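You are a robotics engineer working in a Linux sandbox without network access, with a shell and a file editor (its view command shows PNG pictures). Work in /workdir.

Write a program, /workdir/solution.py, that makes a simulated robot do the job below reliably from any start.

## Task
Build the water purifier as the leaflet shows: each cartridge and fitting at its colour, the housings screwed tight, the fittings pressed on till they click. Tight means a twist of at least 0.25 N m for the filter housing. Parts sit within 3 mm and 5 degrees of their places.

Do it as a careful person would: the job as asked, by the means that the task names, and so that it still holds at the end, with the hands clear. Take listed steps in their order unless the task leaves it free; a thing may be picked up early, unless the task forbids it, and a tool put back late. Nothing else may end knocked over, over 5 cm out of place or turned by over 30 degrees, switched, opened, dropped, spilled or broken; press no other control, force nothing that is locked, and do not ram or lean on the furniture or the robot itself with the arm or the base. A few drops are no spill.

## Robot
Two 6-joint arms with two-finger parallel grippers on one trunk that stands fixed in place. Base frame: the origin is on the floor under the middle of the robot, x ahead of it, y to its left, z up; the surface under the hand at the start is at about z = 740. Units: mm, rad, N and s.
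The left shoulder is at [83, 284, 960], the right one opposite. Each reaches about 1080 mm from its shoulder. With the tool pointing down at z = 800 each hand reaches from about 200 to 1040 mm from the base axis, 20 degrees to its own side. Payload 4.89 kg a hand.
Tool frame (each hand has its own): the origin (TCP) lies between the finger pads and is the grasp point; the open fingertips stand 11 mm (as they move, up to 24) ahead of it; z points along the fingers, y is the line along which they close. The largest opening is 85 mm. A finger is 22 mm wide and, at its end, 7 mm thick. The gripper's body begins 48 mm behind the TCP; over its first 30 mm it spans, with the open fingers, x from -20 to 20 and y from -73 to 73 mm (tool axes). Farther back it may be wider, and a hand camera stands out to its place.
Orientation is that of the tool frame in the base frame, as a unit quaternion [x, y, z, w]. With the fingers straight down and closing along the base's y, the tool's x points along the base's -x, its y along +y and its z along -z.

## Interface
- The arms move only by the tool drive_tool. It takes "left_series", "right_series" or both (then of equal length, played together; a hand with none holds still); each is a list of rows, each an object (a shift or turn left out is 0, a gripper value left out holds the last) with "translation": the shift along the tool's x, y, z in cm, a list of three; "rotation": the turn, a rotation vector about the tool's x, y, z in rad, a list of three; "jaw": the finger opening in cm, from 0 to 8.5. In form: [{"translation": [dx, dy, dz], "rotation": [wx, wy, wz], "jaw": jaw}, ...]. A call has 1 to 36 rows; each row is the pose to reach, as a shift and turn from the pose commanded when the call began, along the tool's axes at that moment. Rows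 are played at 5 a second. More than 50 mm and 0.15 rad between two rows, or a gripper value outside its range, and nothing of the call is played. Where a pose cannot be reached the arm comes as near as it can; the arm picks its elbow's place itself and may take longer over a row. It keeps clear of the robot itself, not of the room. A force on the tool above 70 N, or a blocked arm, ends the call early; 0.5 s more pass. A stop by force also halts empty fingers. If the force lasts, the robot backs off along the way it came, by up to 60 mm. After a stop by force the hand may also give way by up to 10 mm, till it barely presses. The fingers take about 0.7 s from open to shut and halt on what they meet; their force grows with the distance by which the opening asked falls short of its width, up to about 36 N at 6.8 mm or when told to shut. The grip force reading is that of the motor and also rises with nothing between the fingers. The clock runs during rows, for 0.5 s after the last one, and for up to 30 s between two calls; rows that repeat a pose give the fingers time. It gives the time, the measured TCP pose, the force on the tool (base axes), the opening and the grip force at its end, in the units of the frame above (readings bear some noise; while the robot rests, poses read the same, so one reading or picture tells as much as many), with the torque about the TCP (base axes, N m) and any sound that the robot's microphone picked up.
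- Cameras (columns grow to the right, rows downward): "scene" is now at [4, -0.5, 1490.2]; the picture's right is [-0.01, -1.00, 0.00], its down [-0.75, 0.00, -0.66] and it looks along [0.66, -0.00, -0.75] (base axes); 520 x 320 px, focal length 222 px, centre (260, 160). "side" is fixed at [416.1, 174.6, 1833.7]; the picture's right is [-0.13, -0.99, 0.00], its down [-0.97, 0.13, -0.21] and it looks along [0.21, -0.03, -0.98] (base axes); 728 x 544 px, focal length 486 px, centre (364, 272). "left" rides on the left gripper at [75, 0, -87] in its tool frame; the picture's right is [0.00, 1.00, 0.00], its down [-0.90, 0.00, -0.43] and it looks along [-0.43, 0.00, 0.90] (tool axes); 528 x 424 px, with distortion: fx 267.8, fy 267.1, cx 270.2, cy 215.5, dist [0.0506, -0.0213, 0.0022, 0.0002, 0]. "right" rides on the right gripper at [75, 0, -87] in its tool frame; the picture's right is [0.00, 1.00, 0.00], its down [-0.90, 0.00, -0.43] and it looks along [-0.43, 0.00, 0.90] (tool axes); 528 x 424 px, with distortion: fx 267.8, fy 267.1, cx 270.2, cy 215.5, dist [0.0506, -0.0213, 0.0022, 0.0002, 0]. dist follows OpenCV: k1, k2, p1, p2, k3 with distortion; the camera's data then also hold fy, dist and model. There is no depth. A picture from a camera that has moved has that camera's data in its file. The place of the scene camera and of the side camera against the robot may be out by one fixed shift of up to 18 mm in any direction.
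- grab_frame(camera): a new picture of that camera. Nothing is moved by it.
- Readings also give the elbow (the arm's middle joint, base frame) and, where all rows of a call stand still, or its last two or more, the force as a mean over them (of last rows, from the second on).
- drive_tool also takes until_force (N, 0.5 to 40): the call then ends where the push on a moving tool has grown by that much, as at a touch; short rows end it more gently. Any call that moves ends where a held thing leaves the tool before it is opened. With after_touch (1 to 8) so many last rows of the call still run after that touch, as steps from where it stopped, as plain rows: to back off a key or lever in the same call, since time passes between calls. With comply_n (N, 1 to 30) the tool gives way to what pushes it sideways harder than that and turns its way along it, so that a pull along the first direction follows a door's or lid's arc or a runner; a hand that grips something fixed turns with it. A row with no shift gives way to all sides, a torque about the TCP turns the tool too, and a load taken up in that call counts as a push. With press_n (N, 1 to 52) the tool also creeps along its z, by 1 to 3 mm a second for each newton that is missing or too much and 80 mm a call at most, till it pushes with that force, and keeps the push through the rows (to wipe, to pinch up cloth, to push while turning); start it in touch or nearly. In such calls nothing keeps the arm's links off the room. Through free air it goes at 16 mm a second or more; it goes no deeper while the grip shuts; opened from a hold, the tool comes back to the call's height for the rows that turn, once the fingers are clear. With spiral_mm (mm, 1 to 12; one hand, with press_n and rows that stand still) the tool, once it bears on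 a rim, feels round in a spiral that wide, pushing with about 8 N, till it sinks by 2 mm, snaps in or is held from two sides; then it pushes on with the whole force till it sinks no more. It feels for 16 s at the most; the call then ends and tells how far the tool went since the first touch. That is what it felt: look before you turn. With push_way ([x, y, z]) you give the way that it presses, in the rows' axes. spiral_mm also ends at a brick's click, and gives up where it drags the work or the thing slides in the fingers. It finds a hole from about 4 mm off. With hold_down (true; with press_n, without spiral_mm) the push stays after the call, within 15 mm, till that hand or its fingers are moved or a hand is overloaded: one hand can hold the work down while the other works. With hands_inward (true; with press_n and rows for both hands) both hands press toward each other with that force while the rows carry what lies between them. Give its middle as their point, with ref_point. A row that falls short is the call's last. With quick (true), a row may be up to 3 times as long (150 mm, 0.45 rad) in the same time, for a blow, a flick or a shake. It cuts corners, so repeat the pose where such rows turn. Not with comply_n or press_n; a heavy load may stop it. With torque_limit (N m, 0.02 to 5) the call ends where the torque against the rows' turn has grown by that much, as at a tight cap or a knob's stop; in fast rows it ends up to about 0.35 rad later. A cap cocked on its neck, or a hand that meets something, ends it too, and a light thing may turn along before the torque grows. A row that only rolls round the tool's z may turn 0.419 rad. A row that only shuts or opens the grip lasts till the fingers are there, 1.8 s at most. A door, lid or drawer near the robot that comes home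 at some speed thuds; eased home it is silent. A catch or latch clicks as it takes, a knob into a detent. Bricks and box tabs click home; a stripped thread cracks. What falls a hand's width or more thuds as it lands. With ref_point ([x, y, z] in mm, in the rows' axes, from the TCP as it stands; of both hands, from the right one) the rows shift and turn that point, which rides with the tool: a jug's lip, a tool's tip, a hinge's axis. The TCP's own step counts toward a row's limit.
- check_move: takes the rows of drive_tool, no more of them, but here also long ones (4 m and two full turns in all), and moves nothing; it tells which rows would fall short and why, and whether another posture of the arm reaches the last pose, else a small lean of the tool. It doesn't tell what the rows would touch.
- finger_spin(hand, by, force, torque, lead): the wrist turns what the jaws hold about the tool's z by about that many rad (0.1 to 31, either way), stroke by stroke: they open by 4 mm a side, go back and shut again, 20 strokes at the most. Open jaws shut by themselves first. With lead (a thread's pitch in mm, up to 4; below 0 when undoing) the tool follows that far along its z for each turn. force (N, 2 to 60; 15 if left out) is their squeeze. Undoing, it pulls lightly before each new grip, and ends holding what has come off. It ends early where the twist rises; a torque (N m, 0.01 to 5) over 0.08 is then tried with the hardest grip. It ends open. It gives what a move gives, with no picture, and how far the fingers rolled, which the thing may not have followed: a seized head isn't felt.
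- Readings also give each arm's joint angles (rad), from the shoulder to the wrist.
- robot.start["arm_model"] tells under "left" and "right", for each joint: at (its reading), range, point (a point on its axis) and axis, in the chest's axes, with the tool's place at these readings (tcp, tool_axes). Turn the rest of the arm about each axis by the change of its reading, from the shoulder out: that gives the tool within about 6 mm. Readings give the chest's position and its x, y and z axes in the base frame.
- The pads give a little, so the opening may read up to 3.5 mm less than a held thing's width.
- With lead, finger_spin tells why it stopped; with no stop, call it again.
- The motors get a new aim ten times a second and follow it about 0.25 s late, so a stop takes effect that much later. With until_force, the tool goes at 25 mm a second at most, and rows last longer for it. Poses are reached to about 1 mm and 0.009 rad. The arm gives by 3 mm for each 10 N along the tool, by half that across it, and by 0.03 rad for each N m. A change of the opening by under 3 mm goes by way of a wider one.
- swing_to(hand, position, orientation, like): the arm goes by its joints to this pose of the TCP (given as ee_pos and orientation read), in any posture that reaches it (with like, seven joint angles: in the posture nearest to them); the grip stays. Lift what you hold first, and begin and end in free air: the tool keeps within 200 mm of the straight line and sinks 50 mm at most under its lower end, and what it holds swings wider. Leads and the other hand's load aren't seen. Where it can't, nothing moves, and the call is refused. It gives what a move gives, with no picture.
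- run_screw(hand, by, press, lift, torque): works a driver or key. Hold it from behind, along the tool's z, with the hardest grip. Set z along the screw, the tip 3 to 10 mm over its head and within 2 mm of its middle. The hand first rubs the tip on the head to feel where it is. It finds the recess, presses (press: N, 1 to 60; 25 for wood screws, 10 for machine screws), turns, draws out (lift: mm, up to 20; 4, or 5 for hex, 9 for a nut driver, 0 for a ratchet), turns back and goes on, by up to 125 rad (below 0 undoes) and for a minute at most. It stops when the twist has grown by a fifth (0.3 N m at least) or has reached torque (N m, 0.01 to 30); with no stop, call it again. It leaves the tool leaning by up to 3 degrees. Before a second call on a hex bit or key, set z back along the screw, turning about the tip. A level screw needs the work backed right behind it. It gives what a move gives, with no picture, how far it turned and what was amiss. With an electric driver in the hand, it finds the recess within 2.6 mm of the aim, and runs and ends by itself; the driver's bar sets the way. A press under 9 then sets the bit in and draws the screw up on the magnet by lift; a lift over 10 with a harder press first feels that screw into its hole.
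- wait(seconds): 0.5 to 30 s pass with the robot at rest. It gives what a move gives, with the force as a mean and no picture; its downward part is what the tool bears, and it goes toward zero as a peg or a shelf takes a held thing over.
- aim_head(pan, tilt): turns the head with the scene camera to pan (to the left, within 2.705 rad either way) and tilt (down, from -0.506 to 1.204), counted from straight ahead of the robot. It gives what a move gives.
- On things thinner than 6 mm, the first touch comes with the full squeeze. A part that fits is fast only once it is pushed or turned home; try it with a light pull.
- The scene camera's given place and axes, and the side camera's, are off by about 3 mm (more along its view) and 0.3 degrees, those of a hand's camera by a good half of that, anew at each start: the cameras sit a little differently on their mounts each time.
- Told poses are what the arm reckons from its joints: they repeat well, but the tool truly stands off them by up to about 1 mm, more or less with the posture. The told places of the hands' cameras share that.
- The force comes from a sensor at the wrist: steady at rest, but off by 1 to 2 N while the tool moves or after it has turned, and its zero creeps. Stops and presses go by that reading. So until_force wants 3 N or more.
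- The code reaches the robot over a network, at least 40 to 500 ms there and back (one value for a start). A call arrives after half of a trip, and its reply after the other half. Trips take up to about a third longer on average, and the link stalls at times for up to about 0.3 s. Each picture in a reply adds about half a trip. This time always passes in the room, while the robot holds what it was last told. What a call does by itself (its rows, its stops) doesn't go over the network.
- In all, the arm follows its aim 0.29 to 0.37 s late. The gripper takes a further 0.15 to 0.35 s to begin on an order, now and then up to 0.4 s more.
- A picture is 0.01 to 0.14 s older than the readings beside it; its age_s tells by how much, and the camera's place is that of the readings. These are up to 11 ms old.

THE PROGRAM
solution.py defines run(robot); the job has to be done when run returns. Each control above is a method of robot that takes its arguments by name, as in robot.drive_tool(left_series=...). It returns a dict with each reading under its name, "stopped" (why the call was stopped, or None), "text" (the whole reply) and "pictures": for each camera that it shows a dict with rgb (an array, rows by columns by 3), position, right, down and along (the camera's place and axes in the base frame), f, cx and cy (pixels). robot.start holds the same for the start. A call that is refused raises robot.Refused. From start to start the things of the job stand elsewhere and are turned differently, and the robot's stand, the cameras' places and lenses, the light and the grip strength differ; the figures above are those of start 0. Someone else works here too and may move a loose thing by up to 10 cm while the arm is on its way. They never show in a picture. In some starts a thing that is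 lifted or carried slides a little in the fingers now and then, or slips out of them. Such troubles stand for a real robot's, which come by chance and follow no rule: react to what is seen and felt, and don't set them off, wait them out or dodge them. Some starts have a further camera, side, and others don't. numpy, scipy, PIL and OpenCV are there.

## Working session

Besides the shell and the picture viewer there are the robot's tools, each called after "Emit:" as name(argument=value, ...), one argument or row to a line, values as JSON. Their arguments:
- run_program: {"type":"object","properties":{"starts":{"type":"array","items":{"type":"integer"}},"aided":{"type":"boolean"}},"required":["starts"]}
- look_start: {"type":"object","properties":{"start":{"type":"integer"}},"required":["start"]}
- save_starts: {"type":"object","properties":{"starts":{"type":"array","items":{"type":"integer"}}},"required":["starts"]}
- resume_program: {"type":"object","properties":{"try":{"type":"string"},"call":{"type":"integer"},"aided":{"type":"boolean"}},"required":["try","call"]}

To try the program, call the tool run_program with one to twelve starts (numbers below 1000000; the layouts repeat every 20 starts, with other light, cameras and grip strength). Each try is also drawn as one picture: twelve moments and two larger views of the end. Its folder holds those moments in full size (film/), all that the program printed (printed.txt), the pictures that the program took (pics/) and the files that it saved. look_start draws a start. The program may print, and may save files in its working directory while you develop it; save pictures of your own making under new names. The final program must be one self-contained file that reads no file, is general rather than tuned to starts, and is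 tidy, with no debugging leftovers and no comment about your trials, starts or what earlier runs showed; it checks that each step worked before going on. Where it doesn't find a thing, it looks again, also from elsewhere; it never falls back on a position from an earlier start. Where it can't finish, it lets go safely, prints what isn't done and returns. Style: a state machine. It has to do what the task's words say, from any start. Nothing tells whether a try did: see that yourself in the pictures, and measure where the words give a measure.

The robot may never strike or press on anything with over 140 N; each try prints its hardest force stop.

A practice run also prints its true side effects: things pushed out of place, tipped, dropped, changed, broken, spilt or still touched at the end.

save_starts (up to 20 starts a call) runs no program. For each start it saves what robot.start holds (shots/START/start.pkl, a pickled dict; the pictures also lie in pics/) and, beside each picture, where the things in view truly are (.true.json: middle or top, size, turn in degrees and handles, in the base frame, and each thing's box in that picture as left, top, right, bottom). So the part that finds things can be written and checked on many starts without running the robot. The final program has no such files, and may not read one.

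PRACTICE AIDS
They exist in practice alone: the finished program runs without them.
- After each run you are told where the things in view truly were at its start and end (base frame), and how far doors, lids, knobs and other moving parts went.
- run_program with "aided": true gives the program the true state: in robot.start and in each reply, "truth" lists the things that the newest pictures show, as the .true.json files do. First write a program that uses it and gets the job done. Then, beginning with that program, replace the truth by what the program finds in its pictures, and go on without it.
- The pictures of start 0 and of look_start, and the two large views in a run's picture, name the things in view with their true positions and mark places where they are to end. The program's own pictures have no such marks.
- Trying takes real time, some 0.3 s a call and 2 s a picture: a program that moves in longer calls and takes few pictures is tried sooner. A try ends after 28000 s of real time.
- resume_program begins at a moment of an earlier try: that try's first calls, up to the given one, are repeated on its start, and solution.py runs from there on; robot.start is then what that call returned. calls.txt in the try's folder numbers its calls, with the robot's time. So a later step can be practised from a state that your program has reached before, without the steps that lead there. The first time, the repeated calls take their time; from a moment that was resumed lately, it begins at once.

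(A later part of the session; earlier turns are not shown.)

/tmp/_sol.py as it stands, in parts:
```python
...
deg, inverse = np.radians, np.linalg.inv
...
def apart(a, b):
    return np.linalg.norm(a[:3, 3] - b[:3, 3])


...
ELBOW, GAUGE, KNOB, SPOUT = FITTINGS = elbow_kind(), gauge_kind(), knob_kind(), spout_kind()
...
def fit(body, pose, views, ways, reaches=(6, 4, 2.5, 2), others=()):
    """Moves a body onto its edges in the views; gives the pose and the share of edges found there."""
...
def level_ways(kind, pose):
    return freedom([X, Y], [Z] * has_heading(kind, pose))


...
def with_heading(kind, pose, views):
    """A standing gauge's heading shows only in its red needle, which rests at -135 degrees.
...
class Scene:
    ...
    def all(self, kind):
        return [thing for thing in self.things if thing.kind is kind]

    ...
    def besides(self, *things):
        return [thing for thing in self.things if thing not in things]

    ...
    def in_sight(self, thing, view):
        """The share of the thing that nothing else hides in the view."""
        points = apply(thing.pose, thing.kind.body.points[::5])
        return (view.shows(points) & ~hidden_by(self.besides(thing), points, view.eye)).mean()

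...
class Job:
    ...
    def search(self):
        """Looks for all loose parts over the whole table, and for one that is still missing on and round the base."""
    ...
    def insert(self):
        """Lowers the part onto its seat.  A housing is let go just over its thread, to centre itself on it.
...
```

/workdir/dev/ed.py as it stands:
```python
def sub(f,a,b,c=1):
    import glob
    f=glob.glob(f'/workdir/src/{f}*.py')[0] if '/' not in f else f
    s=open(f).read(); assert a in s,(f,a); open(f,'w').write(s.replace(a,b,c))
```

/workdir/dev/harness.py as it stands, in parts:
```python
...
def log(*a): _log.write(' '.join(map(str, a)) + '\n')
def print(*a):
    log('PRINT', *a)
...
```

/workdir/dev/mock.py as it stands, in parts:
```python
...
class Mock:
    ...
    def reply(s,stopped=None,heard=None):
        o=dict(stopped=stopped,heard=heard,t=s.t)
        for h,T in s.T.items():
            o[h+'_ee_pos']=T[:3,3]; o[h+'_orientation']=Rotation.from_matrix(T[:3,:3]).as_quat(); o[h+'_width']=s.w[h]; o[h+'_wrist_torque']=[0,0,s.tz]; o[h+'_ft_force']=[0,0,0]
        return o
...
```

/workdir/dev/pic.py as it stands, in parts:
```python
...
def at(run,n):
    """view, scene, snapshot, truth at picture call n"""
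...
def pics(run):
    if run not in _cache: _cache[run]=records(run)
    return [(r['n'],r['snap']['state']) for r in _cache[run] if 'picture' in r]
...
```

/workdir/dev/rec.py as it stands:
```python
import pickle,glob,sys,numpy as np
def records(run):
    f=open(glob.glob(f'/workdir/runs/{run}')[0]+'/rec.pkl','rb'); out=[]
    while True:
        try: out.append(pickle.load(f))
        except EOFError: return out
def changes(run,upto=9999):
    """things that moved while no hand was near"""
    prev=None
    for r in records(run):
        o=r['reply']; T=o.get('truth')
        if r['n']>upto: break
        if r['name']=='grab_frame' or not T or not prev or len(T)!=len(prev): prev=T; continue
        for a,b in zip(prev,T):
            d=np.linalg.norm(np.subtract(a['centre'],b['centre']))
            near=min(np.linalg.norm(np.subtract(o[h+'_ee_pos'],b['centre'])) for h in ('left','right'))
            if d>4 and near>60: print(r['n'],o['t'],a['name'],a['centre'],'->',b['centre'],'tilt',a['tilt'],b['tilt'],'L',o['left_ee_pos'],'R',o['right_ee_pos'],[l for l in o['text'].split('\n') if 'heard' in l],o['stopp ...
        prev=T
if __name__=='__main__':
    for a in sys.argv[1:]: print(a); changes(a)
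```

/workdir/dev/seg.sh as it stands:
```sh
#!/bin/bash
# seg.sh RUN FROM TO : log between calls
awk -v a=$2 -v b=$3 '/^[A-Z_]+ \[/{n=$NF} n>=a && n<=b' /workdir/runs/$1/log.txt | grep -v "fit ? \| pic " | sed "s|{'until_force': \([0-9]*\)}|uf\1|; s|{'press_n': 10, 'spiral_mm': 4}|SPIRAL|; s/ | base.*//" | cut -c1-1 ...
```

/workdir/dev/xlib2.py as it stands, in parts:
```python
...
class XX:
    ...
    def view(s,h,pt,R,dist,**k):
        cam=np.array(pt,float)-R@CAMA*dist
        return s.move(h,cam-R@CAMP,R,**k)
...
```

```bash
cd /workdir && python - <<'E'
import sys; sys.path.insert(0,'dev')
from ed import sub
sub('70','''            self.held = inverse(view.tool) @ with_heading(thing.kind, pose, views)
''','''            self.held = inverse(view.tool) @ (with_heading(thing.kind, pose, views) if self.plan.mounts else pose)
''')
sub('40','''        if not touched and apart(self.tool, end) > 10:
''','''        if "blocked" in self.reply["stopped"] if touched else apart(self.tool, end) > 10:
''')
E
dev/seg.sh 026_start85 445 622 | cut -c1-170 | grep -v "jaw\| l [0-9]*  p\| r [0-9]*  p" | sed 's/hardest press.*//' | head -150; python dev/pic.py 026_start85 450 452 454 458 460 467 2>&1 | tail -1
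```

```text
CHOOSE [spout] call 445
    plan left spout at [ 555.4 -322.1  808.1] cost 1.9 w7.9 lean 4/0 mount [664.3 -83.7 772. ] cpu 0.2
AIM [spout] call 445
      fit spout v1 w3 d[ 0.5 -0.5  0. ] r[ 0.   0.  -1.3] q0.20
      fit spout v1 w3 d[-1.6  8.2  0. ] r[ -0.   -0.  -17.4] q0.28
      fit spout v1 w3 d[-0.6  0.2  0. ] r[ 0.   0.  -0.3] q0.27
    => 
FIND [spout] call 450
    => 
CHOOSE [spout] call 456
    plan left spout at [ 558.6 -305.5  800.8] cost 1.8 w7.9 lean 11/0 mount [664.4 -84.6 772. ] cpu 0.1
AIM [spout] call 456
      fit spout v1 w3 d[1.3 1.1 0. ] r[-0.  -0.   0.9] q0.30
      fit spout v1 w3 d[1.1 1.  0. ] r[-0.   0.  -4.3] q0.28
      fit spout v1 w3 d[ 0.1 -0.   0. ] r[-0.  0. -0.] q0.31
    => 
FIND [spout] call 460
    => 
CHOOSE [spout] call 466
    plan right spout at [ 557.1 -306.6  804.8] cost 5.1 w19 lean 19/30 mount [664.2 -84.7 772. ] cpu 0.1
AIM [spout] call 466
      fit spout v1 w3 d[-1.1  0.5  0. ] r[ 0.   0.  -3.2] q0.39
      fit spout v1 w3 d[-1.7  0.1  0. ] r[ 0.   0.  -1.6] q0.41
      fit spout v1 w3 d[ 0.2 -0.   0. ] r[0.  0.  0.2] q0.38
    => 
FIND [spout] call 469
    => 
SEARCH [spout] call 473
CHOOSE [spout] call 486
    plan right spout at [ 554.6 -308.1  810.7] cost 5.2 w7.9 lean 12/0 mount [664.1 -83.9 772. ] cpu 0.1
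AIM [spout] call 486
      fit spout v1 w3 d[-0.4 -0.3  0. ] r[-0.  -0.   1.8] q0.60
      fit spout v1 w3 d[ 0.  -0.1  0. ] r[0.  0.  0.1] q0.60
      fit spout v1 w3 d[ 0.  -0.1  0. ] r[-0.   0.   0.1] q0.60
      fit spout v2 w3 d[ 0. -0.  0.] r[0.  0.  0.1] q0.57
      fit spout v2 w3 d[-0.   0.1  0. ] r[-0.   0.  -0.1] q0.57
      fit spout v2 w6 d[ 0.2 -0.  -0.6] r[ 0.6  0.2 -0.8] q0.60
      fit spout v1 w3 d[ 0.1 -0.   0. ] r[-0.  -0.   0.2] q0.54
    => 
GRASP [spout] call 492
  493 t1194 r 28 uf6 p[ 570.7 -298.8  856. ] r-0.00 F[0.2 0.4 1. ] Tz0.0 w19.7 g0  
    => 
LIFT [spout] call 494
    => 
CARRY [spout] call 495
    => 
ALIGN [spout] call 497
      fit spout v2 w1 d[ 0.  -1.6  0. ] r[-0.  0.  0.] q0.37
      fit spout v2 w1 d[-0.   1.6 -0. ] r[-0.  0.  0.] q0.38
      fit spout v2 w4 d[-0.   4.5 15.1] r[-13.8  -0.1  -1.1] q0.59
    => 
INSERT [spout] call 499
  500 t1212 r 22 uf6 p[ 664.5 -101.9  882.1] r-1.38 F[0.3 1.1 0.5] Tz0.0 w8.1 g22 STOP touch 
  501 t1229 r 6 SPIRAL p[ 665.4 -105.4  876.2] r-1.46 F[1.6 0.1 6.2] Tz-0.08 w8.1 g22  the right: [0.6, -3.5, -5.9]|
    => 
PRESS [spout] call 501
  502 t1232 r 7 uf14 p[ 665.8 -107.9  867.3] r-1.46 F[ 1.8 -6.2 18. ] Tz0.0 w8.1 g22  
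  503 t1234 r 5 uf4 p[ 664.2 -105.6  867.4] r-1.46 F[ 1.2 -0.3  1.9] Tz-0.05 w8.1 g22  
PRINT press: the spout did not click
RECOVER [spout] call 503
  504 t1235 r wait {'seconds': 1} p[ 664.1 -105.6  867.4] r-1.46 F[0.9 0.  2. ] Tz-0.05 w8.1 g21  
  505 t1239 r 13 uf15 p[ 663.4 -105.5  895.2] r-1.46 F[-0.2 -0.8 -1.6] Tz0.0 w8.1 g22  
    => 
CARRY [spout] call 505
    => 
ALIGN [spout] call 507
      fit spout v2 w1 d[-0.   0.9  0.2] r[ 0.  0. -0.] q0.08
      fit spout v2 w1 d[ 0.  -1.8 -0.4] r[ 0.  0. -0.] q0.07
      fit spout v2 w4 d[  0.3 -23.5   7.5] r[17.7  0.2 -5.3] q0.18
    => 
INSERT [spout] call 509
  510 t1251 r 14 uf6 p[ 664.4 -102.3  867. ] r-1.39 F[-0.5  0.9  1.1] Tz-0.01 w8.1 g22  
    => 
PRESS [spout] call 510
  511 t1252 r 4 uf14 p[ 664.6 -102.8  866.5] r-1.40 F[-0.4 -4.3 12.6] Tz0.06 w8.1 g22  
  512 t1255 r 5 uf4 p[ 664.1 -101.9  867.9] r-1.39 F[ 0.9 -0.8 -1. ] Tz0.0 w8.1 g22  
PRINT press: the spout did not click
RECOVER [spout] call 512
  513 t1256 r wait {'seconds': 1} p[ 664.5 -102.1  868.6] r-1.39 F[ 0.2 -1.1 -0.8] Tz-0.02 w8.1 g22  
  514 t1260 r 13 uf15 p[ 664.4 -102.   896. ] r-1.39 F[-0.1  0.4 -1.1] Tz0.0 w8.1 g22  
    => 
CARRY [spout] call 514
    => 
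ALIGN [spout] call 516
      fit spout v2 w1 d[-0.   1.6  0.4] r[ 0. -0.  0.] q0.08
      fit spout v2 w1 d[ 0.  -0.1 -0. ] r[ 0. -0.  0.] q0.07
      fit spout v2 w4 d[  0.5 -20.9   2.3] r[17.5  0.4 -4.3] q0.20
    => 
INSERT [spout] call 518
  519 t1271 r 14 uf6 p[ 664.6 -102.4  867.5] r-1.39 F[-0.4 -0.4  0.5] Tz-0.03 w8.1 g22 STOP touch 
    => 
PRESS [spout] call 519
  520 t1273 r 4 uf14 p[ 664.8 -102.6  867.1] r-1.39 F[-2.6 -2.8 11.3] Tz0.11 w8.1 g22  
  521 t1275 r 5 uf4 p[ 664.7 -102.5  869. ] r-1.38 F[ 0.9  0.9 -0.7] Tz0.01 w8.1 g21  
PRINT press: the spout did not click
RECOVER [spout] call 521
  522 t1277 r wait {'seconds': 1} p[ 664.7 -102.5  869. ] r-1.38 F[ 0.8  0.6 -0.7] Tz0.02 w8.1 g22  
  523 t1281 r 13 uf15 p[ 664.4 -102.6  897. ] r-1.38 F[-0.7 -0.1 -0.6] Tz-0.01 w8.1 g22  
    => 
CARRY [spout] call 523
    => 
ALIGN [spout] call 525
      fit spout v2 w1 d[-5.2 -0.7 -1.6] r[0. 0. 0.] q0.21
      fit spout v2 w1 d[-0.8 -0.1 -0.2] r[0. 0. 0.] q0.23
      fit spout v2 w4 d[-2.6  1.3  7.5] r[-0.7  9.  -1.8] q0.34
    => 
SET_DOWN [spout] call 527
  528 t1291 r 13 uf6 p[ 561.3 -301.3  839. ] r-0.08 F[-0.3  0.5 -0.3] Tz0.0 w8.1 g22  
      fit spout v1 w3 d[3.6 1.1 0. ] r[-0.   0.  -1.6] q0.13
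      fit spout v1 w3 d[0.9 0.5 0. ] r[-0.   0.  -0.4] q0.13
      fit spout v1 w3 d[0.1 0.  0. ] r[ 0.   0.  -0.2] q0.14
    => 
FIND [spout] call 531
    => 
SEARCH [spout] call 535
CHOOSE [spout] call 548
INSPECT [spout] call 548
CHOOSE [spout] call 553
    plan right spout at [ 551.1 -290.9  751.1] cost 19.1 w19 lean 45/45 DETOUR [ 585.9 -318.7  744.7] cpu 0.7
AIM [spout] call 553
    => 
GRASP [spout] call 558
  559 t1360 r 32 uf6 p[ 584.3 -281.4  770.3] r0.65 F[0.1 0.2 0.9] Tz-0.02 w30.8 g0  
    => 
LIFT [spout] call 560
    => 
CARRY [spout] call 561
    => 
ALIGN [spout] call 563
      fit spout v2 w1 d[-0.1 -0.   0.1] r[ 0. -0.  0.] q0.27
      fit spout v2 w1 d[ 0.  0. -0.] r[ 0. -0.  0.] q0.28
      fit spout v2 w4 d[ 0.3 -0.1  1.7] r[-0.   1.1 -1.6] q0.38
    => 
SET_DOWN [spout] call 565
  566 t1374 r 13 uf6 p[ 603.1 -321.   784.4] r-0.09 F[-0.4  0.2  0.1] Tz0.0 w18.9 g22 STOP touch 
      fit spout v1 w3 d[-0.2  0.5  0. ] r[ 0.  -0.  -3.2] q0.24
      fit spout v1 w3 d[-0.6  0.3  0. ] r[-0.  -0.  -1.5] q0.26
      fit spout v1 w3 d[-0.1  0.2  0. ] r[-0.  -0.  -0.6] q0.25
    => 
FIND [spout] call 569
    => 
SEARCH [spout] call 573
CHOOSE [spout] call 586
    plan right spout at [ 587.6 -352.4  808.1] cost 2.7 w7.9 lean 4/0 mount [664.5 -84.  772. ] cpu 0.1
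AIM [spout] call 586
      fit spout v1 w3 d[-1.1  0.6  0. ] r[ 0.  -0.   2.8] q0.53
      fit spout v1 w3 d[0. 0. 0.] r[ 0.  0. -0.] q0.53
      fit spout v1 w3 d[-0. -0.  0.] r[ 0. -0. -0.] q0.53
      fit spout v2 w3 d[ 0.8 -0.   0. ] r[ 0.   0.  -2.8] q0.45
      fit spout v2 w3 d[0.2 0.9 0. ] r[-0.   0.  -0.7] q0.47
KeyError: 'camera'
```

```bash
cd /workdir && python - <<'E'
import sys; sys.path.insert(0,'dev')
from pic import *
print([p for p in pics('026_start85') if p[0]>444])
E
```

```text
[(445, 'verify'), (450, 'aim'), (454, 'find'), (456, 'find'), (460, 'aim'), (464, 'find'), (466, 'find'), (469, 'aim'), (471, 'find'), (473, 'find'), (476, 'search'), (477, 'search'), (479, 'search'), (480, 'search'), (482, 'search'), (483, 'search'), (485, 'search'), (486, 'search'), (490, 'aim'), (492, 'aim'), (497, 'carry'), (499, 'align'), (507, 'carry'), (509, 'align'), (516, 'carry'), (518, 'align'), (525, 'carry'), (527, 'align'), (531, 'set_down'), (533, 'find'), (535, 'find'), (538, 'search'), (539, 'search'), (541, 'search'), (542, 'search'), (544, 'search'), (545, 'search'), (547, 'search'), (548, 'search'), (551, 'inspect'), (553, 'inspect'), (556, 'aim'), (558, 'aim'), (563, 'carry'), (565, 'align'), (569, 'set_down'), (571, 'find'), (573, 'find'), (576, 'search'), (577, 'search'), (579, 'search'), (580, 'search'), (582, 'search'), (583, 'search'), (585, 'search'), (586, 'search'), (590, 'aim'), (592, 'aim'), (597, 'carry'), (599, 'align'), (603, 'verify'), (607, 'aim'), (609, 'aim'), (614, 'carry'), (616, 'align'), (621, 'verify')]
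```

```bash
cd /workdir && python dev/pic.py 026_start85 450 460 469 492 499 509
```

```text
(no output)
```

View /workdir/pics/a.png

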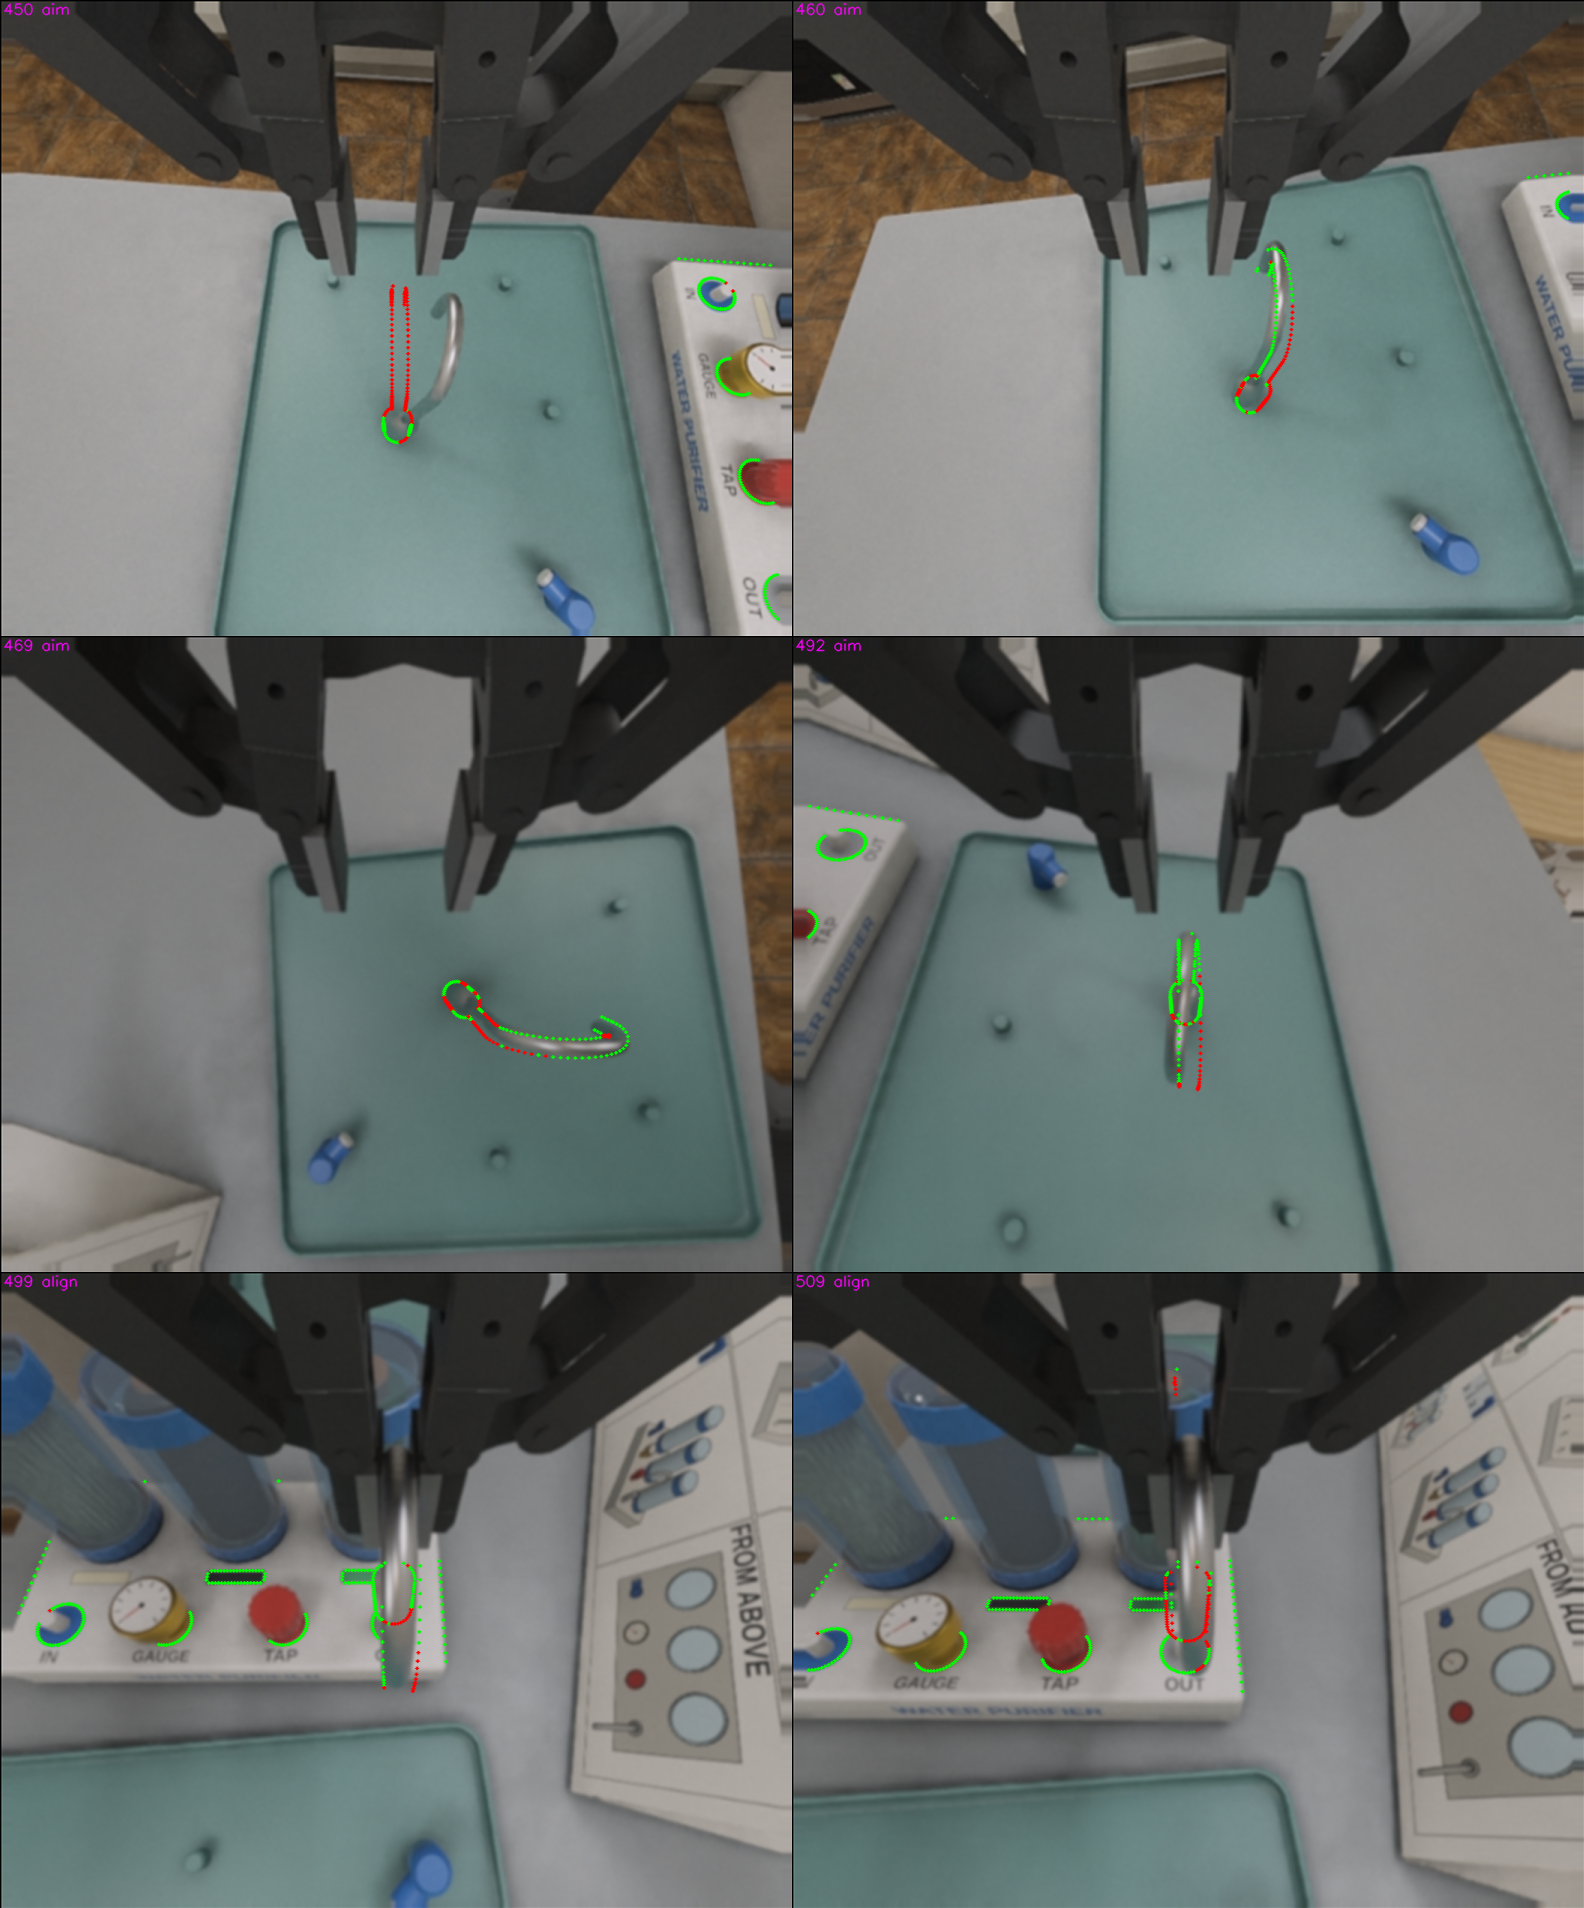

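```bash
cd /workdir && OMP_NUM_THREADS=1 python - <<'E'
import sys; sys.path.insert(0,'dev')
from pic import *
run='026_start85'
for n,s in pics(run):
    if n>451 or n<13: continue
    v,S,sn,T=at(run,n); sp=S.all(SPOUT)[0]
    if S.in_sight(sp,v)>0.8:
        print(n,s,round(fit(SPOUT.body,sp.pose,[v],level_ways(SPOUT,sp.pose),(3,2),S.besides(sp))[1],2), round(np.linalg.norm(v.eye-sp.middle)),end=' | ')
E
dev/seg.sh 026_start85 358 376 | cut -c1-150 | grep -v "fit "
```

```text
64 inspect 0.78 370 | 103 aim 0.66 240 | 118 aim 0.58 223 | 120 aim 0.5 167 | 202 carry 0.7 468 | 246 carry 0.72 464 | 254 carry 0.71 461 | 296 inspect 0.67 370 | 450 aim 0.2 253 | CHOOSE [pressure gauge] call 358
    plan right pressure gauge at [ 759.9 -412.2  754.6] cost 10.6 w34 lean 19/45 DETOUR [ 760. -224.  740.] cpu 0.9
AIM [pressure gauge] call 358
  359 t873 l 17  p[ 381.2  332.1 1249.1] r-0.15 F[ 3.1 -1.9  2. ] Tz-0.04 w39.7 g0  
  360 t874 r 1 jaw46  p[ 379.8 -498.8 1250.7] r-0.65 F[ 1.4 -0.9  0.6] Tz0.01 w46.4 g0  
  361 t878 r 13  p[ 793.8 -373.3  919.6] r0.08 F[ 1.1 -1.5  1.3] Tz-0.07 w46.4 g0  
  363 t881 r 4  p[ 784.1 -417.3  818.4] r-0.01 F[ 1.2 -1.4  1.9] Tz-0.05 w46.4 g0  
    => ERR[-0.6  0.3 -0.4] tilt 64/65 yaw 169.9/-85.0
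GRASP [pressure gauge] call 364
  365 t888 r 20 uf6 p[ 770.2 -415.3  775. ] r-0.00 F[ 0.5 -0.3  0.1] Tz-0.02 w46.4 g0  
  366 t890 r 1 jaw0  p[ 770.3 -415.3  775.2] r-0.00 F[ 0.3 -0.1 -0.2] Tz-0.01 w34.3 g22  
    => ERR[-0.1 -0.6 -0.1] tilt 64/65 yaw 169.4/-84.0
LIFT [pressure gauge] call 366
  367 t892 r 4  p[ 769.6 -415.2  810.1] r-0.00 F[-0.5 -1.1 -1.8] Tz-0.07 w34.3 g22  
    => ERR[ 0.2 -0.5  0.8] tilt 64/65 yaw 169.4/-84.0
CARRY [pressure gauge] call 367
  368 t897 r 19  p[ 766.9 -235.3  822.5] r-2.39 F[-0.7  0.8 -2.6] Tz-0.02 w34.3 g22  
    => ERR[ 1.1 -2.3  2.2] tilt 0/3 yaw -60.3/63.0
ALIGN [pressure gauge] call 369
  370 t899 r 2  p[ 767.  -236.2  798.4] r-2.39 F[-1.1  0.5 -2.2] Tz-0.05 w34.3 g22  
    => ERR[-1.3  1.7 -0.1] tilt 2/3 yaw 65.3/64.0
SET_DOWN [pressure gauge] call 371
  372 t908 r 36 uf6 p[ 743.2 -223.   798.3] r0.11 F[ 1.6 -0.7  0.6] Tz0.06 w34.3 g22  the right forearm leant on something, up to 45 N|hardest press o
  373 t912 r 12 uf6 p[ 739.  -224.5  796.2] r0.16 F[ 0.9  0.1 -1.2] Tz-0.03 w34.3 g22 STOP the arm was blocked (forearm on something outside) the righ
  374 t914 r 1 jaw46  p[ 739.1 -224.3  796.4] r0.16 F[-0.1 -0.1  0. ] Tz0.01 w46.4 g0  hardest press of base, trunk or arm so far: 80 N|stops so far: 
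  375 t916 r 5  p[ 708.1 -222.2  829.2] r0.17 F[ 0.2 -0.2 -0.6] Tz0.0 w46.4 g0  hardest press of base, trunk or arm so far: 80 N|stops so far: 1
    => ERR[-44.3 -30.8  -1.2] tilt 1/173 yaw -59.5/-47.0
FIND [pressure gauge] call 376
  377 t919 r 7  p[ 801.2 -155.5 1020.5] r0.17 F[ 0.  -0.3  0.6] Tz-0.01 w46.4 g0  hardest press of base, trunk or arm so far: 80 N|stops so far: 1
  379 t922 r 5  p[ 756.8 -295.7 1019.9] r-0.01 F[0.1 0.6 0.1] Tz-0.01 w46.4 g0  hardest press of base, trunk or arm so far: 80 N|stops so far: 1
    => ERR[-44.3 -30.8  -1.2] tilt 1/173 yaw -59.5/-47.0
```

```bash
cd /workdir && for f in runs/026_start*/log.txt runs/022_start*/log.txt; do echo "$f: $(awk '/^CHOOSE \[spout\]/{p=1} /^CHOOSE \[inlet/{p=0} p' $f | awk '/plan/{printf "%s %s %s %s|", $2,$(NF-10),$(NF-9),$(NF-8)} /^ALIGN/{a=1} /^INSERT/{a=0} a&&/fit spout/{last=$0} /^INSERT/{sub(/.*fit spout/,"",last); printf "%s", last} /spiral/{printf " SPIRAL"} /snap/{printf " snap"} /^VERIFY/{v=1} v&&/fit spout/{printf " %s",$NF}')" | cut -c6-260; done
```

```text
026_start80/log.txt: right 4.5 w7.9 lean| v2 w4 d[-0.   0.   2.9] r[ 0.1  1.  -0.3] q0.66 snap q0.48 q0.46 q0.50
026_start81/log.txt: left 3.3 w7.9 lean| v2 w4 d[-2.3  0.4 -3.5] r[-0.4 -2.   0.6] q0.59 snap q0.65 q0.61 q0.63
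026_start82/log.txt: right w7.9 lean 4/0| v2 w4 d[-2.   0.   6.1] r[ 0.1  4.5 -0.3] q0.66 snap q0.45 q0.45 q0.67
026_start83/log.txt: right w7.9 lean 4/0| v2 w4 d[0.9 0.  2.5] r[-0.1  1.1 -0.7] q0.74 snap q0.49 q0.50 q0.57
026_start84/log.txt: left 1.1 w7.9 lean| v2 w4 d[-0.8 -2.1 -3.6] r[ 1.3 -0.5  0.8] q0.72 snap q0.76 q0.70 q0.76
026_start85/log.txt: left 1.9 w7.9 lean|left 1.8 w7.9 lean|right 5.1 w19 lean|right 5.2 w7.9 lean| v2 w4 d[-0.   4.5 15.1] r[-13.8  -0.1  -1.1] q0.59 SPIRAL v2 w4 d[  0.3 -23.5   7.5] r[17.7  0.2 -5.3] q0.18 v2 w4 d[  0.5 -20.9   2.3] r[17.5  0.4 -4.3] q0
026_start86/log.txt: right w7.9 lean 4/0| v2 w4 d[-0.1 -1.1 -1.4] r[ 0.8 -0.1  0.4] q0.75 snap q0.79 q0.74 q0.71
026_start87/log.txt: right 1.3 w7.9 lean| v2 w4 d[ 1.6  0.6 -4.3] r[-0.2  0.5  0.6] q0.61 snap q0.71 q0.70 q0.58
026_start88/log.txt: right w7.9 lean 4/0| v2 w4 d[-0.3 -0.9 -1.5] r[ 0.6 -0.2  0.1] q0.67 snap q0.69 q0.66 q0.61
026_start89/log.txt: right 5.0 w7.9 lean| v2 w4 d[0.3 3.3 5.7] r[ 3.3 -0.3 -1. ] q0.65 snap q0.59 q0.60 q0.61
026_start94/log.txt: left 1.1 w7.9 lean| v2 w4 d[-0.8  0.1 -0.8] r[-0.1 -0.7  0.3] q0.74 snap q0.80 q0.75 q0.80
026_start99/log.txt: right w7.9 lean 4/0| v2 w4 d[1.9 0.  6.1] r[-0.1  4.7 -0.6] q0.72 SPIRAL snap q0.58 q0.58 q0.58
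022_start70/log.txt: right w7.9 lean 4/0|right 14.2 w19 lean|right w7.9 lean 4/0| v2 w4 d[-0.   0.1  0.2] r[-0.2 -0.1 -0.6] q0.61 snap q0.72 q0.67 q0.62
022_start71/log.txt: left 1.7 w7.9 lean|right 4.5 w7.9 lean| v2 w4 d[-0.  -0.2  5.5] r[-3.3 -0.3  0.2] q0.74 snap q0.50 q0.49 q0.64
022_start73/log.txt: 
022_start75/log.txt: right w7.9 lean 4/0| v2 w4 d[-1.2  0.1 -3.1] r[-0.  -0.4  0.1] q0.71 snap q0.79 q0.74 q0.66
022_start76/log.txt: left 1.6 w7.9 lean| v2 w4 d[-0.9 -2.9 -4.3] r[ 2.  -0.6  0.3] q0.81 snap q0.78 q0.73 q0.66
022_start77/log.txt: right w7.9 lean 4/0| v2 w4 d[-1.2  0.2 -0.8] r[-0.2 -1.4  0.5] q0.68 snap q0.77 q0.73 q0.66
022_start78/log.txt: left 4.0 w7.9 lean| v2 w4 d[ 0.3  1.8 -2.4] r[-1.5  0.3  0. ] q0.70 snap q0.69 q0.66 q0.62
022_start79/log.txt: 
```

```bash
cd /workdir && dev/seg.sh 026_start80 278 296 | cut -c1-150; python - <<'E'
import sys; sys.path.insert(0,'/workdir/dev')
from rec import *
import glob
for run in sorted(glob.glob('/workdir/runs/026_*')):
    run=run.split('/')[-1]; last=None; out=[]
    for r in records(run):
        for t in r['reply'].get('truth') or []:
            if t['name'].endswith('base'):
                cur=np.r_[t['centre'][:2],t['yaw']]
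                if last is not None and (np.linalg.norm(cur[:2]-last[:2])>1.5 or abs(cur[2]-last[2])>1): out.append((r['n'],(cur-last).tolist()))
                last=cur
    print(run,out)
E
```

```text
CHOOSE [tap knob] call 278
    plan left tap knob at [550.5 -57.  753.8] cost 0.4 w27.5 lean 0/0 mount [625.9  14.3 772. ] cpu 0.6
AIM [tap knob] call 278
  279 t638 l 1 jaw40  p[690.1 -43.3 931.4] r1.30 F[-0.8 -0.2  0.4] Tz0.02 w40.0 g0  
  280 t642 l 13  p[562.3 -13.9 920.1] r0.25 F[-1.9 -0.6  1.5] Tz0.07 w40.0 g0  
      fit tap knob v1 w2 d[-0.  0.  0.] r[0. 0. 0.] q0.91
      fit tap knob v1 w2 d[ 0. -0.  0.] r[0. 0. 0.] q0.91
      fit tap knob v1 w2 d[-0. -0.  0.] r[0. 0. 0.] q0.91
  282 t644 l 4  p[551.  -57.  812.9] r0.31 F[-1.8 -0.6  1.3] Tz0.07 w40.0 g0  
      fit tap knob v2 w2 d[-0.  0.  0.] r[0. 0. 0.] q0.89
      fit tap knob v2 w2 d[ 0. -0.  0.] r[0. 0. 0.] q0.89
      fit tap knob v1 w2 d[0. 0. 0.] r[0. 0. 0.] q0.87
    => ERR[-0.4 -1.   0.8] tilt 0/0
GRASP [tap knob] call 283
  284 t649 l 16 uf6 p[551.9 -57.  777.6] r0.31 F[0.1 0.2 0.1] Tz0.01 w40.0 g0  
  285 t650 l 1 jaw0  p[551.9 -57.1 777.7] r0.31 F[ 0.   0.  -0.3] Tz0.0 w0.0 g29  
  286 t652 l 1 jaw40  p[551.9 -57.1 777.8] r0.31 F[-0.4  0.  -0.3] Tz0.01 w40.0 g0  
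  287 t654 l 4  p[551.6 -56.6 813.7] r0.31 F[ 0.3 -0.1 -0.2] Tz-0.01 w40.0 g0  
PRINT grasp: the fingers did not get the tap knob
RECOVER [tap knob] call 287
  288 t656 l wait {'seconds': 1} p[551.5 -56.6 813.6] r0.31 F[ 0.5  0.2 -0.4] Tz0.0 w40.0 g0  
  289 t658 l 5  p[551.2 -56.7 850.3] r0.31 F[-0.1 -0.1 -0.2] Tz0.0 w40.0 g0  
    => ERR[ 25.8 -17.1   1.6] tilt 0/0
FIND [tap knob] call 289
  290 t660 l 6  p[ 596.3   13.4 1020. ] r0.45 F[ 0.6  0.  -0.7] Tz-0.02 w40.0 g0  
  292 t662 l 5  p[ 552.7 -127.5 1019. ] r0.65 F[ 0.7  0.4 -0.2] Tz-0.02 w40.0 g0  
    => ERR[ 25.8 -17.1   1.6] tilt 0/0
CHOOSE [tap knob] call 293
    plan left tap knob at [525.8 -41.1 753.8] cost 0.3 w27.5 lean 0/0 mount [625.7  13.2 772. ] cpu 0.4
AIM [tap knob] call 293
  294 t668 l 5  p[524.    3.8 921. ] r0.52 F[ 0.4 -0.3 -0.4] Tz-0.02 w40.0 g0  
      fit tap knob v1 w2 d[ 0. -0.  0.] r[0. 0. 0.] q0.91
      fit tap knob v1 w2 d[-0.  0.  0.] r[0. 0. 0.] q0.91
      fit tap knob v1 w2 d[-0.  0.  0.] r[0. 0. 0.] q0.91
  296 t671 l 4  p[526.  -41.1 812.9] r0.57 F[ 0.4  0.6 -0.2] Tz-0.01 w40.0 g0  
      fit tap knob v2 w2 d[ 0. -0.  0.] r[0. 0. 0.] q0.87
      fit tap knob v2 w2 d[-0.  0.  0.] r[0. 0. 0.] q0.87
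      fit tap knob v1 w2 d[0.1 0.1 0. ] r[0. 0. 0.] q0.87
    => ERR[-0.  -0.8  0.8] tilt 0/0
026_start80 []
026_start81 []
026_start82 []
026_start83 []
026_start84 []
026_start85 []
026_start86 []
026_start87 [(42, [-1.0, 2.0, 0.0])]
026_start88 []
026_start89 []
026_start94 []
026_start99 [(76, [0.0, -2.0, -1.0])]
```

```bash
cd /workdir && python - <<'E'
import sys; sys.path.insert(0,'/workdir/dev')
from rec import *
last=None
for r in records('026_start87'):
    for t in r['reply'].get('truth') or []:
        if t['name'].endswith('base'):
            cur=np.r_[t['centre'][:2],t['yaw']]
            if last is not None and abs(cur[2]-last[2])>0: print(r['n'],cur,end=' | ')
            last=cur
E
echo; dev/seg.sh 026_start87 38 45 | cut -c1-150; grep -n "TIGHTEN" -A14 runs/026_start87/log.txt | cut -c1-130 | head -60
```

```text
215 [ 585. -110.  115.] | 256 [ 585. -110.  114.] | 258 [ 585. -111.  113.] | 259 [ 585. -111.  112.] | 260 [ 585. -112.  111.] | 261 [ 586. -112.  110.] | 298 [ 586. -112.  109.] | 
ALIGN [sealing ring] call 38
  39 t100 l 2  p[ 562.3 -123.5  815.9] r1.36 F[ 0.3 -0.5  3.2] Tz-0.01 w58.4 g41  
      fit sealing ring v2 w1 d[ 0.6  0.6 -0. ] r[ 0. -0.  0.] q0.56
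      fit sealing ring v2 w1 d[ 0.  0. -0.] r[ 0. -0.  0.] q0.56
      fit sealing ring v2 w3 d[-1.4 -1.2  3.6] r[-0.5  0.5  0. ] q0.78
    => ERR[ 0.5 -0.2  2.4] tilt 1/2
INSERT [sealing ring] call 40
  41 t105 l 15 uf6 p[ 561.6 -122.3  796.7] r1.37 F[-0.4 -0.4 -1.2] Tz-0.01 w58.4 g41 STOP touch 
  42 t123 l 6 SPIRAL p[ 560.  -121.8  791.9] r1.31 F[13.3  1.1  5.7] Tz-0.01 w58.4 g41  the left: [-2.1, 0.8, 0.1]
  43 t124 l 1 jaw71  p[ 560.2 -121.8  791.9] r1.31 F[ 0.3 -0.2 -0.1] Tz-0.01 w70.8 g0  
  44 t126 l 3  p[ 553.5 -122.4  814.8] r1.31 F[ 0.3 -0.1 -0.2] Tz-0.01 w70.8 g0  
  45 t127 l 2  p[ 559.8 -121.6  819.1] r1.31 F[ 0.  -0.2  0.1] Tz-0.01 w70.8 g0  
    => ERR[-0.5 -0.2  6.4] tilt 1/0
VERIFY [sealing ring] call 45
      fit sealing ring v1 w2 d[0.1 0.1 0. ] r[0. 0. 0.] q0.81
      fit sealing ring v1 w2 d[-0.  0.  0.] r[0. 0. 0.] q0.81
      fit sealing ring v1 w5 d[ 0.1  0.1 -1. ] r[ 1.6 -2.1 -0. ] q0.80
PRINT done: sealing ring
    => ERR[0.7 1.1 0.8] tilt 0/0
612:TIGHTEN [filter housing] call 205
613-  206 t486 l 1 jaw0  p[ 594.8 -198.4  881.1] r1.35 F[-1.6 -0.2  6.6] Tz-0.3 w57.3 g41  
614-  207 t487 l 1  p[ 594.5 -198.6  881. ] r1.35 F[-3.9  0.6  2.9] Tz0.22 w57.3 g41  
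615-  208 t489 l 1 jaw70  p[ 594.3 -198.6  880.8] r1.35 F[ 1.2 -1.2  2.7] Tz-0.03 w70.8 g0  
616-    => ERR[2.6 0.4 8.9] tilt 0/0 | base 
617-SCREW [filter housing] call 208
618-  209 t491 l 5  p[ 595.8 -198.6  881.3] r2.90 F[ 0.   0.1 -2.3] Tz0.0 w70.8 g0  
619-  210 t493 l 1 jaw0  p[ 595.5 -198.9  881.7] r2.90 F[-0.6 -3.5 -2. ] Tz-0.24 w57.5 g41  
620-  211 t495 l 11 {'torque_limit': 0.3} p[ 595.  -198.6  881.4] r2.84 F[1.2 1.1 0.1] Tz-0.67 w57.3 g42 STOP the torque grew by t
621-  212 t497 l 1 jaw70  p[ 595.3 -198.6  881.4] r2.85 F[-0.1 -0.2  0.1] Tz0.0 w70.4 g0  
622-    => ERR[2.6 0.4 8.9] tilt 0/0 | base ERR[3.  1.3 1.5] tilt 0/0 yaw 115.9/116.0
623:TIGHTEN [filter housing] call 212
624-  213 t499 l 1 jaw0  p[ 595.1 -198.8  881.5] r2.85 F[ 3.4 -0.2 -0.1] Tz-0.12 w57.3 g41  
625-  214 t500 l 1  p[ 594.9 -199.1  881.5] r2.85 F[1.8 0.3 0.8] Tz0.27 w57.3 g42  
626-  215 t501 l 1  p[ 594.  -199.5  881.4] r2.84 F[-4.9 -3.5  0.6] Tz0.61 w57.3 g42  
627-  216 t504 l 1 jaw70  p[ 593.8 -199.6  881.4] r2.83 F[-0.1  0.2  0.6] Tz0.01 w70.4 g0  
628-  217 t506 l 5  p[ 594.7 -198.6  931.4] r2.81 F[0.  0.3 0.3] Tz0.0 w70.4 g0  
629-    => ERR[4.6 1.4 8.9] tilt 0/0 | base 
630-VERIFY [filter housing] call 217
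631-  218 pic left
632-      fit ? v1 w3 d[-2.3 -2.2  0. ] r[ 0.   0.  -0.7] q0.70
633-      fit ? v1 w3 d[-0.  0.  0.] r[ 0.  0. -0.] q0.70
634-      fit filter housing v1 w2 d[-0.3  0.3  0. ] r[0. 0. 0.] q0.62
635-      fit filter housing v1 w2 d[-0. -0.  0.] r[0. 0. 0.] q0.62
636-      fit filter housing v1 w5 d[ 0.5  0.4 -0.1] r[ 0.5 -0.9  0. ] q0.65
637-PRINT done: filter housing
--
720:TIGHTEN [filter housing] call 252
721-  253 t602 l 1 jaw0  p[ 557.2 -123.4  881.2] r1.33 F[-1.1  1.   2.7] Tz-0.05 w57.3 g41  
722-  254 t603 l 1  p[ 557.2 -123.3  881.1] r1.33 F[-3.4  0.   5.6] Tz0.19 w57.3 g41  
723-  255 t604 l 1  p[ 557.2 -123.3  881. ] r1.31 F[-1.9  0.   2.9] Tz0.38 w57.3 g41  
724-  256 t606 l 1  p[ 557.2 -122.6  880.9] r1.28 F[ 1.5 -2.2  3.3] Tz0.19 w57.3 g41  
725-  257 t607 l 1  p[ 556.8 -122.6  880.8] r1.26 F[-1.3  2.6  2.6] Tz0.19 w57.3 g40  
726-  258 t608 l 1  p[ 557.2 -122.7  880.7] r1.24 F[-3.9  5.1  3.4] Tz0.4 w57.3 g40  
727-  259 t609 l 1  p[ 557.5 -122.7  880.6] r1.21 F[-1.   2.7  3.2] Tz0.38 w56.8 g41  
728-  260 t610 l 1  p[ 557.4 -122.8  880.6] r1.19 F[-2.9  6.2  3.6] Tz0.43 w56.8 g41  
729-  261 t612 l 1  p[ 557.4 -122.8  880.6] r1.17 F[-0.2  4.9  3.5] Tz0.41 w56.8 g41  
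730-  262 t613 l 1  p[ 557.4 -122.9  880.6] r1.14 F[2.1 1.7 3.6] Tz0.54 w56.8 g40  
731-  263 t615 l 1 jaw70  p[ 557.3 -122.8  880.7] r1.14 F[ 1.1 -1.   2.8] Tz-0.03 w70.4 g0  
732-  264 t617 l 5  p[ 557.3 -123.8  931.3] r1.13 F[ 1.  -1.   3.2] Tz-0.03 w70.4 g0  
733-    => ERR[ 0.2 -0.3  8.9] tilt 0/0 | base 
734-VERIFY [filter housing] call 264
--
824:TIGHTEN [filter housing] call 299
825-  300 t715 l 1 jaw0  p[529.8 -42.7 880.8] r1.36 F[-0.4 -1.3  7. ] Tz0.07 w57.5 g42  
826-  301 t716 l 1  p[529.8 -42.7 880.7] r1.35 F[-1.5  0.4  2.9] Tz0.49 w57.5 g41  
827-  302 t717 l 1  p[529.8 -42.7 880.6] r1.33 F[ 1.9 -1.6  3.3] Tz0.46 w57.5 g41  
828-  303 t719 l 1  p[529.8 -42.5 880.5] r1.31 F[-1.1  0.4  3.4] Tz0.66 w57.5 g41  
829-  304 t720 l 1 jaw70  p[529.8 -42.5 880.4] r1.29 F[ 0.9 -0.9  3.3] Tz-0.02 w70.0 g0  
830-  305 t722 l 5  p[529.6 -42.6 930.7] r1.29 F[ 0.8 -1.2  2.8] Tz-0.02 w70.0 g0  
831-    => ERR[ 0.4 -2.   8.9] tilt 0/0 | base 
832-VERIFY [filter housing] call 305
833-  306 pic left
834-      fit ? v1 w3 d[-1.3  0.4  0. ] r[ 0.   0.  -0.2] q0.55
835-      fit ? v1 w3 d[-0.  0.  0.] r[0. 0. 0.] q0.55
836-      fit filter housing v1 w2 d[0.8 0.2 0. ] r[0. 0. 0.] q0.64
837-      fit filter housing v1 w2 d[ 0. -0.  0.] r[0. 0. 0.] q0.64
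838-      fit filter housing v1 w5 d[-0.3 -0.   0.1] r[-0.1  0.6 -0. ] q0.68
```

```bash
cd /workdir && cat > dev/tight.py <<'E'
import glob,re,sys,numpy as np
rows=[]
for f in sorted(sum((glob.glob(f'/workdir/runs/{p}*_start*/log.txt') for p in sys.argv[1:]),[])):
    L=open(f).read().split('\n'); out=[]
    for i,l in enumerate(L):
        if l.startswith('TIGHTEN'):
            seg=[]
            for m in L[i+1:]:
                if re.match(r'[A-Z_]+ \[',m): nxt=m.split()[0]; break
                if 'Tz' in m: seg.append(m)
            k=max(i for i,m in enumerate(seg) if 'jaw70' in m); k0=min(i for i,m in enumerate(seg) if 'jaw0' in m)
            T=[float(re.search(r'Tz(\S+)',m).group(1)) for m in seg]; F=[float(re.search(r'F\[(.*?)\]',m).group(1).split()[2]) for m in seg]
            out.append(f"{k-k0-1}st {T[k-1]-T[k]:.2f} Fz{F[k-1]-F[k]:.0f}{'' if nxt=='VERIFY' else '!'}")
    print(f.split('/')[-2],' | '.join(out))
E
python dev/tight.py 018 019 022 026
```

```text
018_start21 2st 0.64 Fz0 | 1st 0.54 Fz-0 | 1st 0.60 Fz2
018_start26 3st 0.75 Fz-0 | 3st 0.71 Fz-0 | 2st 0.71 Fz-0
018_start27 10st 0.05 Fz0! | 10st 0.05 Fz0! | 10st 0.04 Fz0! | 10st 0.03 Fz0! | 4st 0.48 Fz-0 | 10st 0.03 Fz0! | 10st 0.03 Fz0! | 10st 0.04 Fz0! | 10st -0.02 Fz2! | 4st 0.39 Fz0 | 10st 0.04 Fz-0! | 10st 0.04 Fz-0! | 10st 0.05 Fz-0! | 10st 0.06 Fz2! | 8st 0.55 Fz0
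018_start28 2st 0.47 Fz-1 | 1st 0.46 Fz1 | 3st 0.72 Fz1
018_start31 5st 0.54 Fz3 | 4st 0.57 Fz1 | 2st 0.45 Fz0
018_start33 3st 0.62 Fz5 | 2st 0.50 Fz3 | 3st 0.64 Fz-0
018_start34 9st 0.60 Fz0 | 3st 0.59 Fz-0 | 1st 0.55 Fz1
018_start38 2st 0.52 Fz0 | 3st 0.55 Fz-0 | 1st 0.51 Fz1
019_start43 1st 0.53 Fz1 | 2st 0.49 Fz0 | 2st 0.62 Fz-0
019_start44 2st 0.52 Fz2 | 2st 0.62 Fz1 | 10st 0.13 Fz-0! | 10st 0.15 Fz0! | 10st 0.16 Fz-0! | 10st 0.16 Fz-0!
019_start45 2st 0.52 Fz-0 | 3st 0.64 Fz-0 | 2st 0.49 Fz2
019_start47 2st 0.53 Fz-0 | 2st 0.59 Fz2 | 3st 0.63 Fz1
019_start49 2st 0.63 Fz0 | 2st 0.45 Fz2 | 1st 0.49 Fz-0
019_start50 2st 0.57 Fz2 | 2st 0.51 Fz-1 | 3st 0.59 Fz0
019_start51 4st 0.53 Fz4 | 4st 0.59 Fz0 | 4st 0.61 Fz0
019_start52 4st 0.83 Fz0 | 3st 0.61 Fz0 | 2st 0.47 Fz1
019_start55 3st 0.74 Fz0 | 2st 0.52 Fz2 | 3st 0.64 Fz0
019_start56 3st 0.74 Fz1 | 2st 0.57 Fz3 | 3st 0.64 Fz-0
019_start57 3st 0.52 Fz0 | 3st 0.55 Fz-0 | 2st 0.47 Fz-1
019_start60 3st 0.64 Fz2 | 4st 0.65 Fz0 | 2st 0.57 Fz2
022_start70 2st 0.63 Fz2 | 2st 0.51 Fz-0 | 2st 0.66 Fz0
022_start71 4st 0.61 Fz0 | 3st 0.50 Fz0 | 4st 0.43 Fz2
022_start73 2st 0.59 Fz2 | 6st 0.60 Fz1 | 5st 0.54 Fz0
022_start75 1st 0.53 Fz4 | 2st 0.57 Fz2 | 4st 0.67 Fz-0
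022_start76 1st 0.61 Fz2 | 3st 0.55 Fz0 | 2st 0.58 Fz1
022_start77 1st 0.57 Fz2 | 2st 0.49 Fz2 | 2st 0.61 Fz-0
022_start78 1st 0.59 Fz0 | 5st 0.55 Fz-0 | 10st 0.60 Fz1
022_start79 
026_start80 2st 0.63 Fz3 | 3st 0.63 Fz0 | 3st 0.79 Fz1
026_start81 4st 0.71 Fz1 | 4st 0.79 Fz5 | 1st 0.42 Fz0
026_start82 6st 0.73 Fz1 | 3st 0.72 Fz1 | 2st 0.40 Fz1
026_start83 3st 0.56 Fz-0 | 2st 0.49 Fz0 | 2st 0.58 Fz1
026_start84 2st 0.48 Fz0 | 2st 0.52 Fz-1 | 3st 0.51 Fz-0
026_start85 4st 0.73 Fz-1 | 3st 0.71 Fz0 | 2st 0.64 Fz-0
026_start86 2st 0.64 Fz0 | 4st 0.68 Fz6 | 2st 0.51 Fz1
026_start87 1st 0.25 Fz0! | 2st 0.60 Fz0 | 9st 0.57 Fz1 | 3st 0.68 Fz0
026_start88 2st 0.45 Fz1 | 2st 0.58 Fz2 | 1st 0.59 Fz-0
026_start89 1st 0.57 Fz1 | 1st 0.50 Fz1 | 1st 0.59 Fz2
026_start94 10st 0.64 Fz-0 | 3st 0.60 Fz1 | 3st 0.58 Fz1
026_start99 1st 0.35 Fz3 | 10st 0.01 Fz0! | 10st 0.04 Fz0! | 10st 0.05 Fz2! | 2st 0.44 Fz-0 | 10st 0.02 Fz1! | 10st 0.04 Fz0! | 10st 0.01 Fz0! | 3st 0.49 Fz0
```

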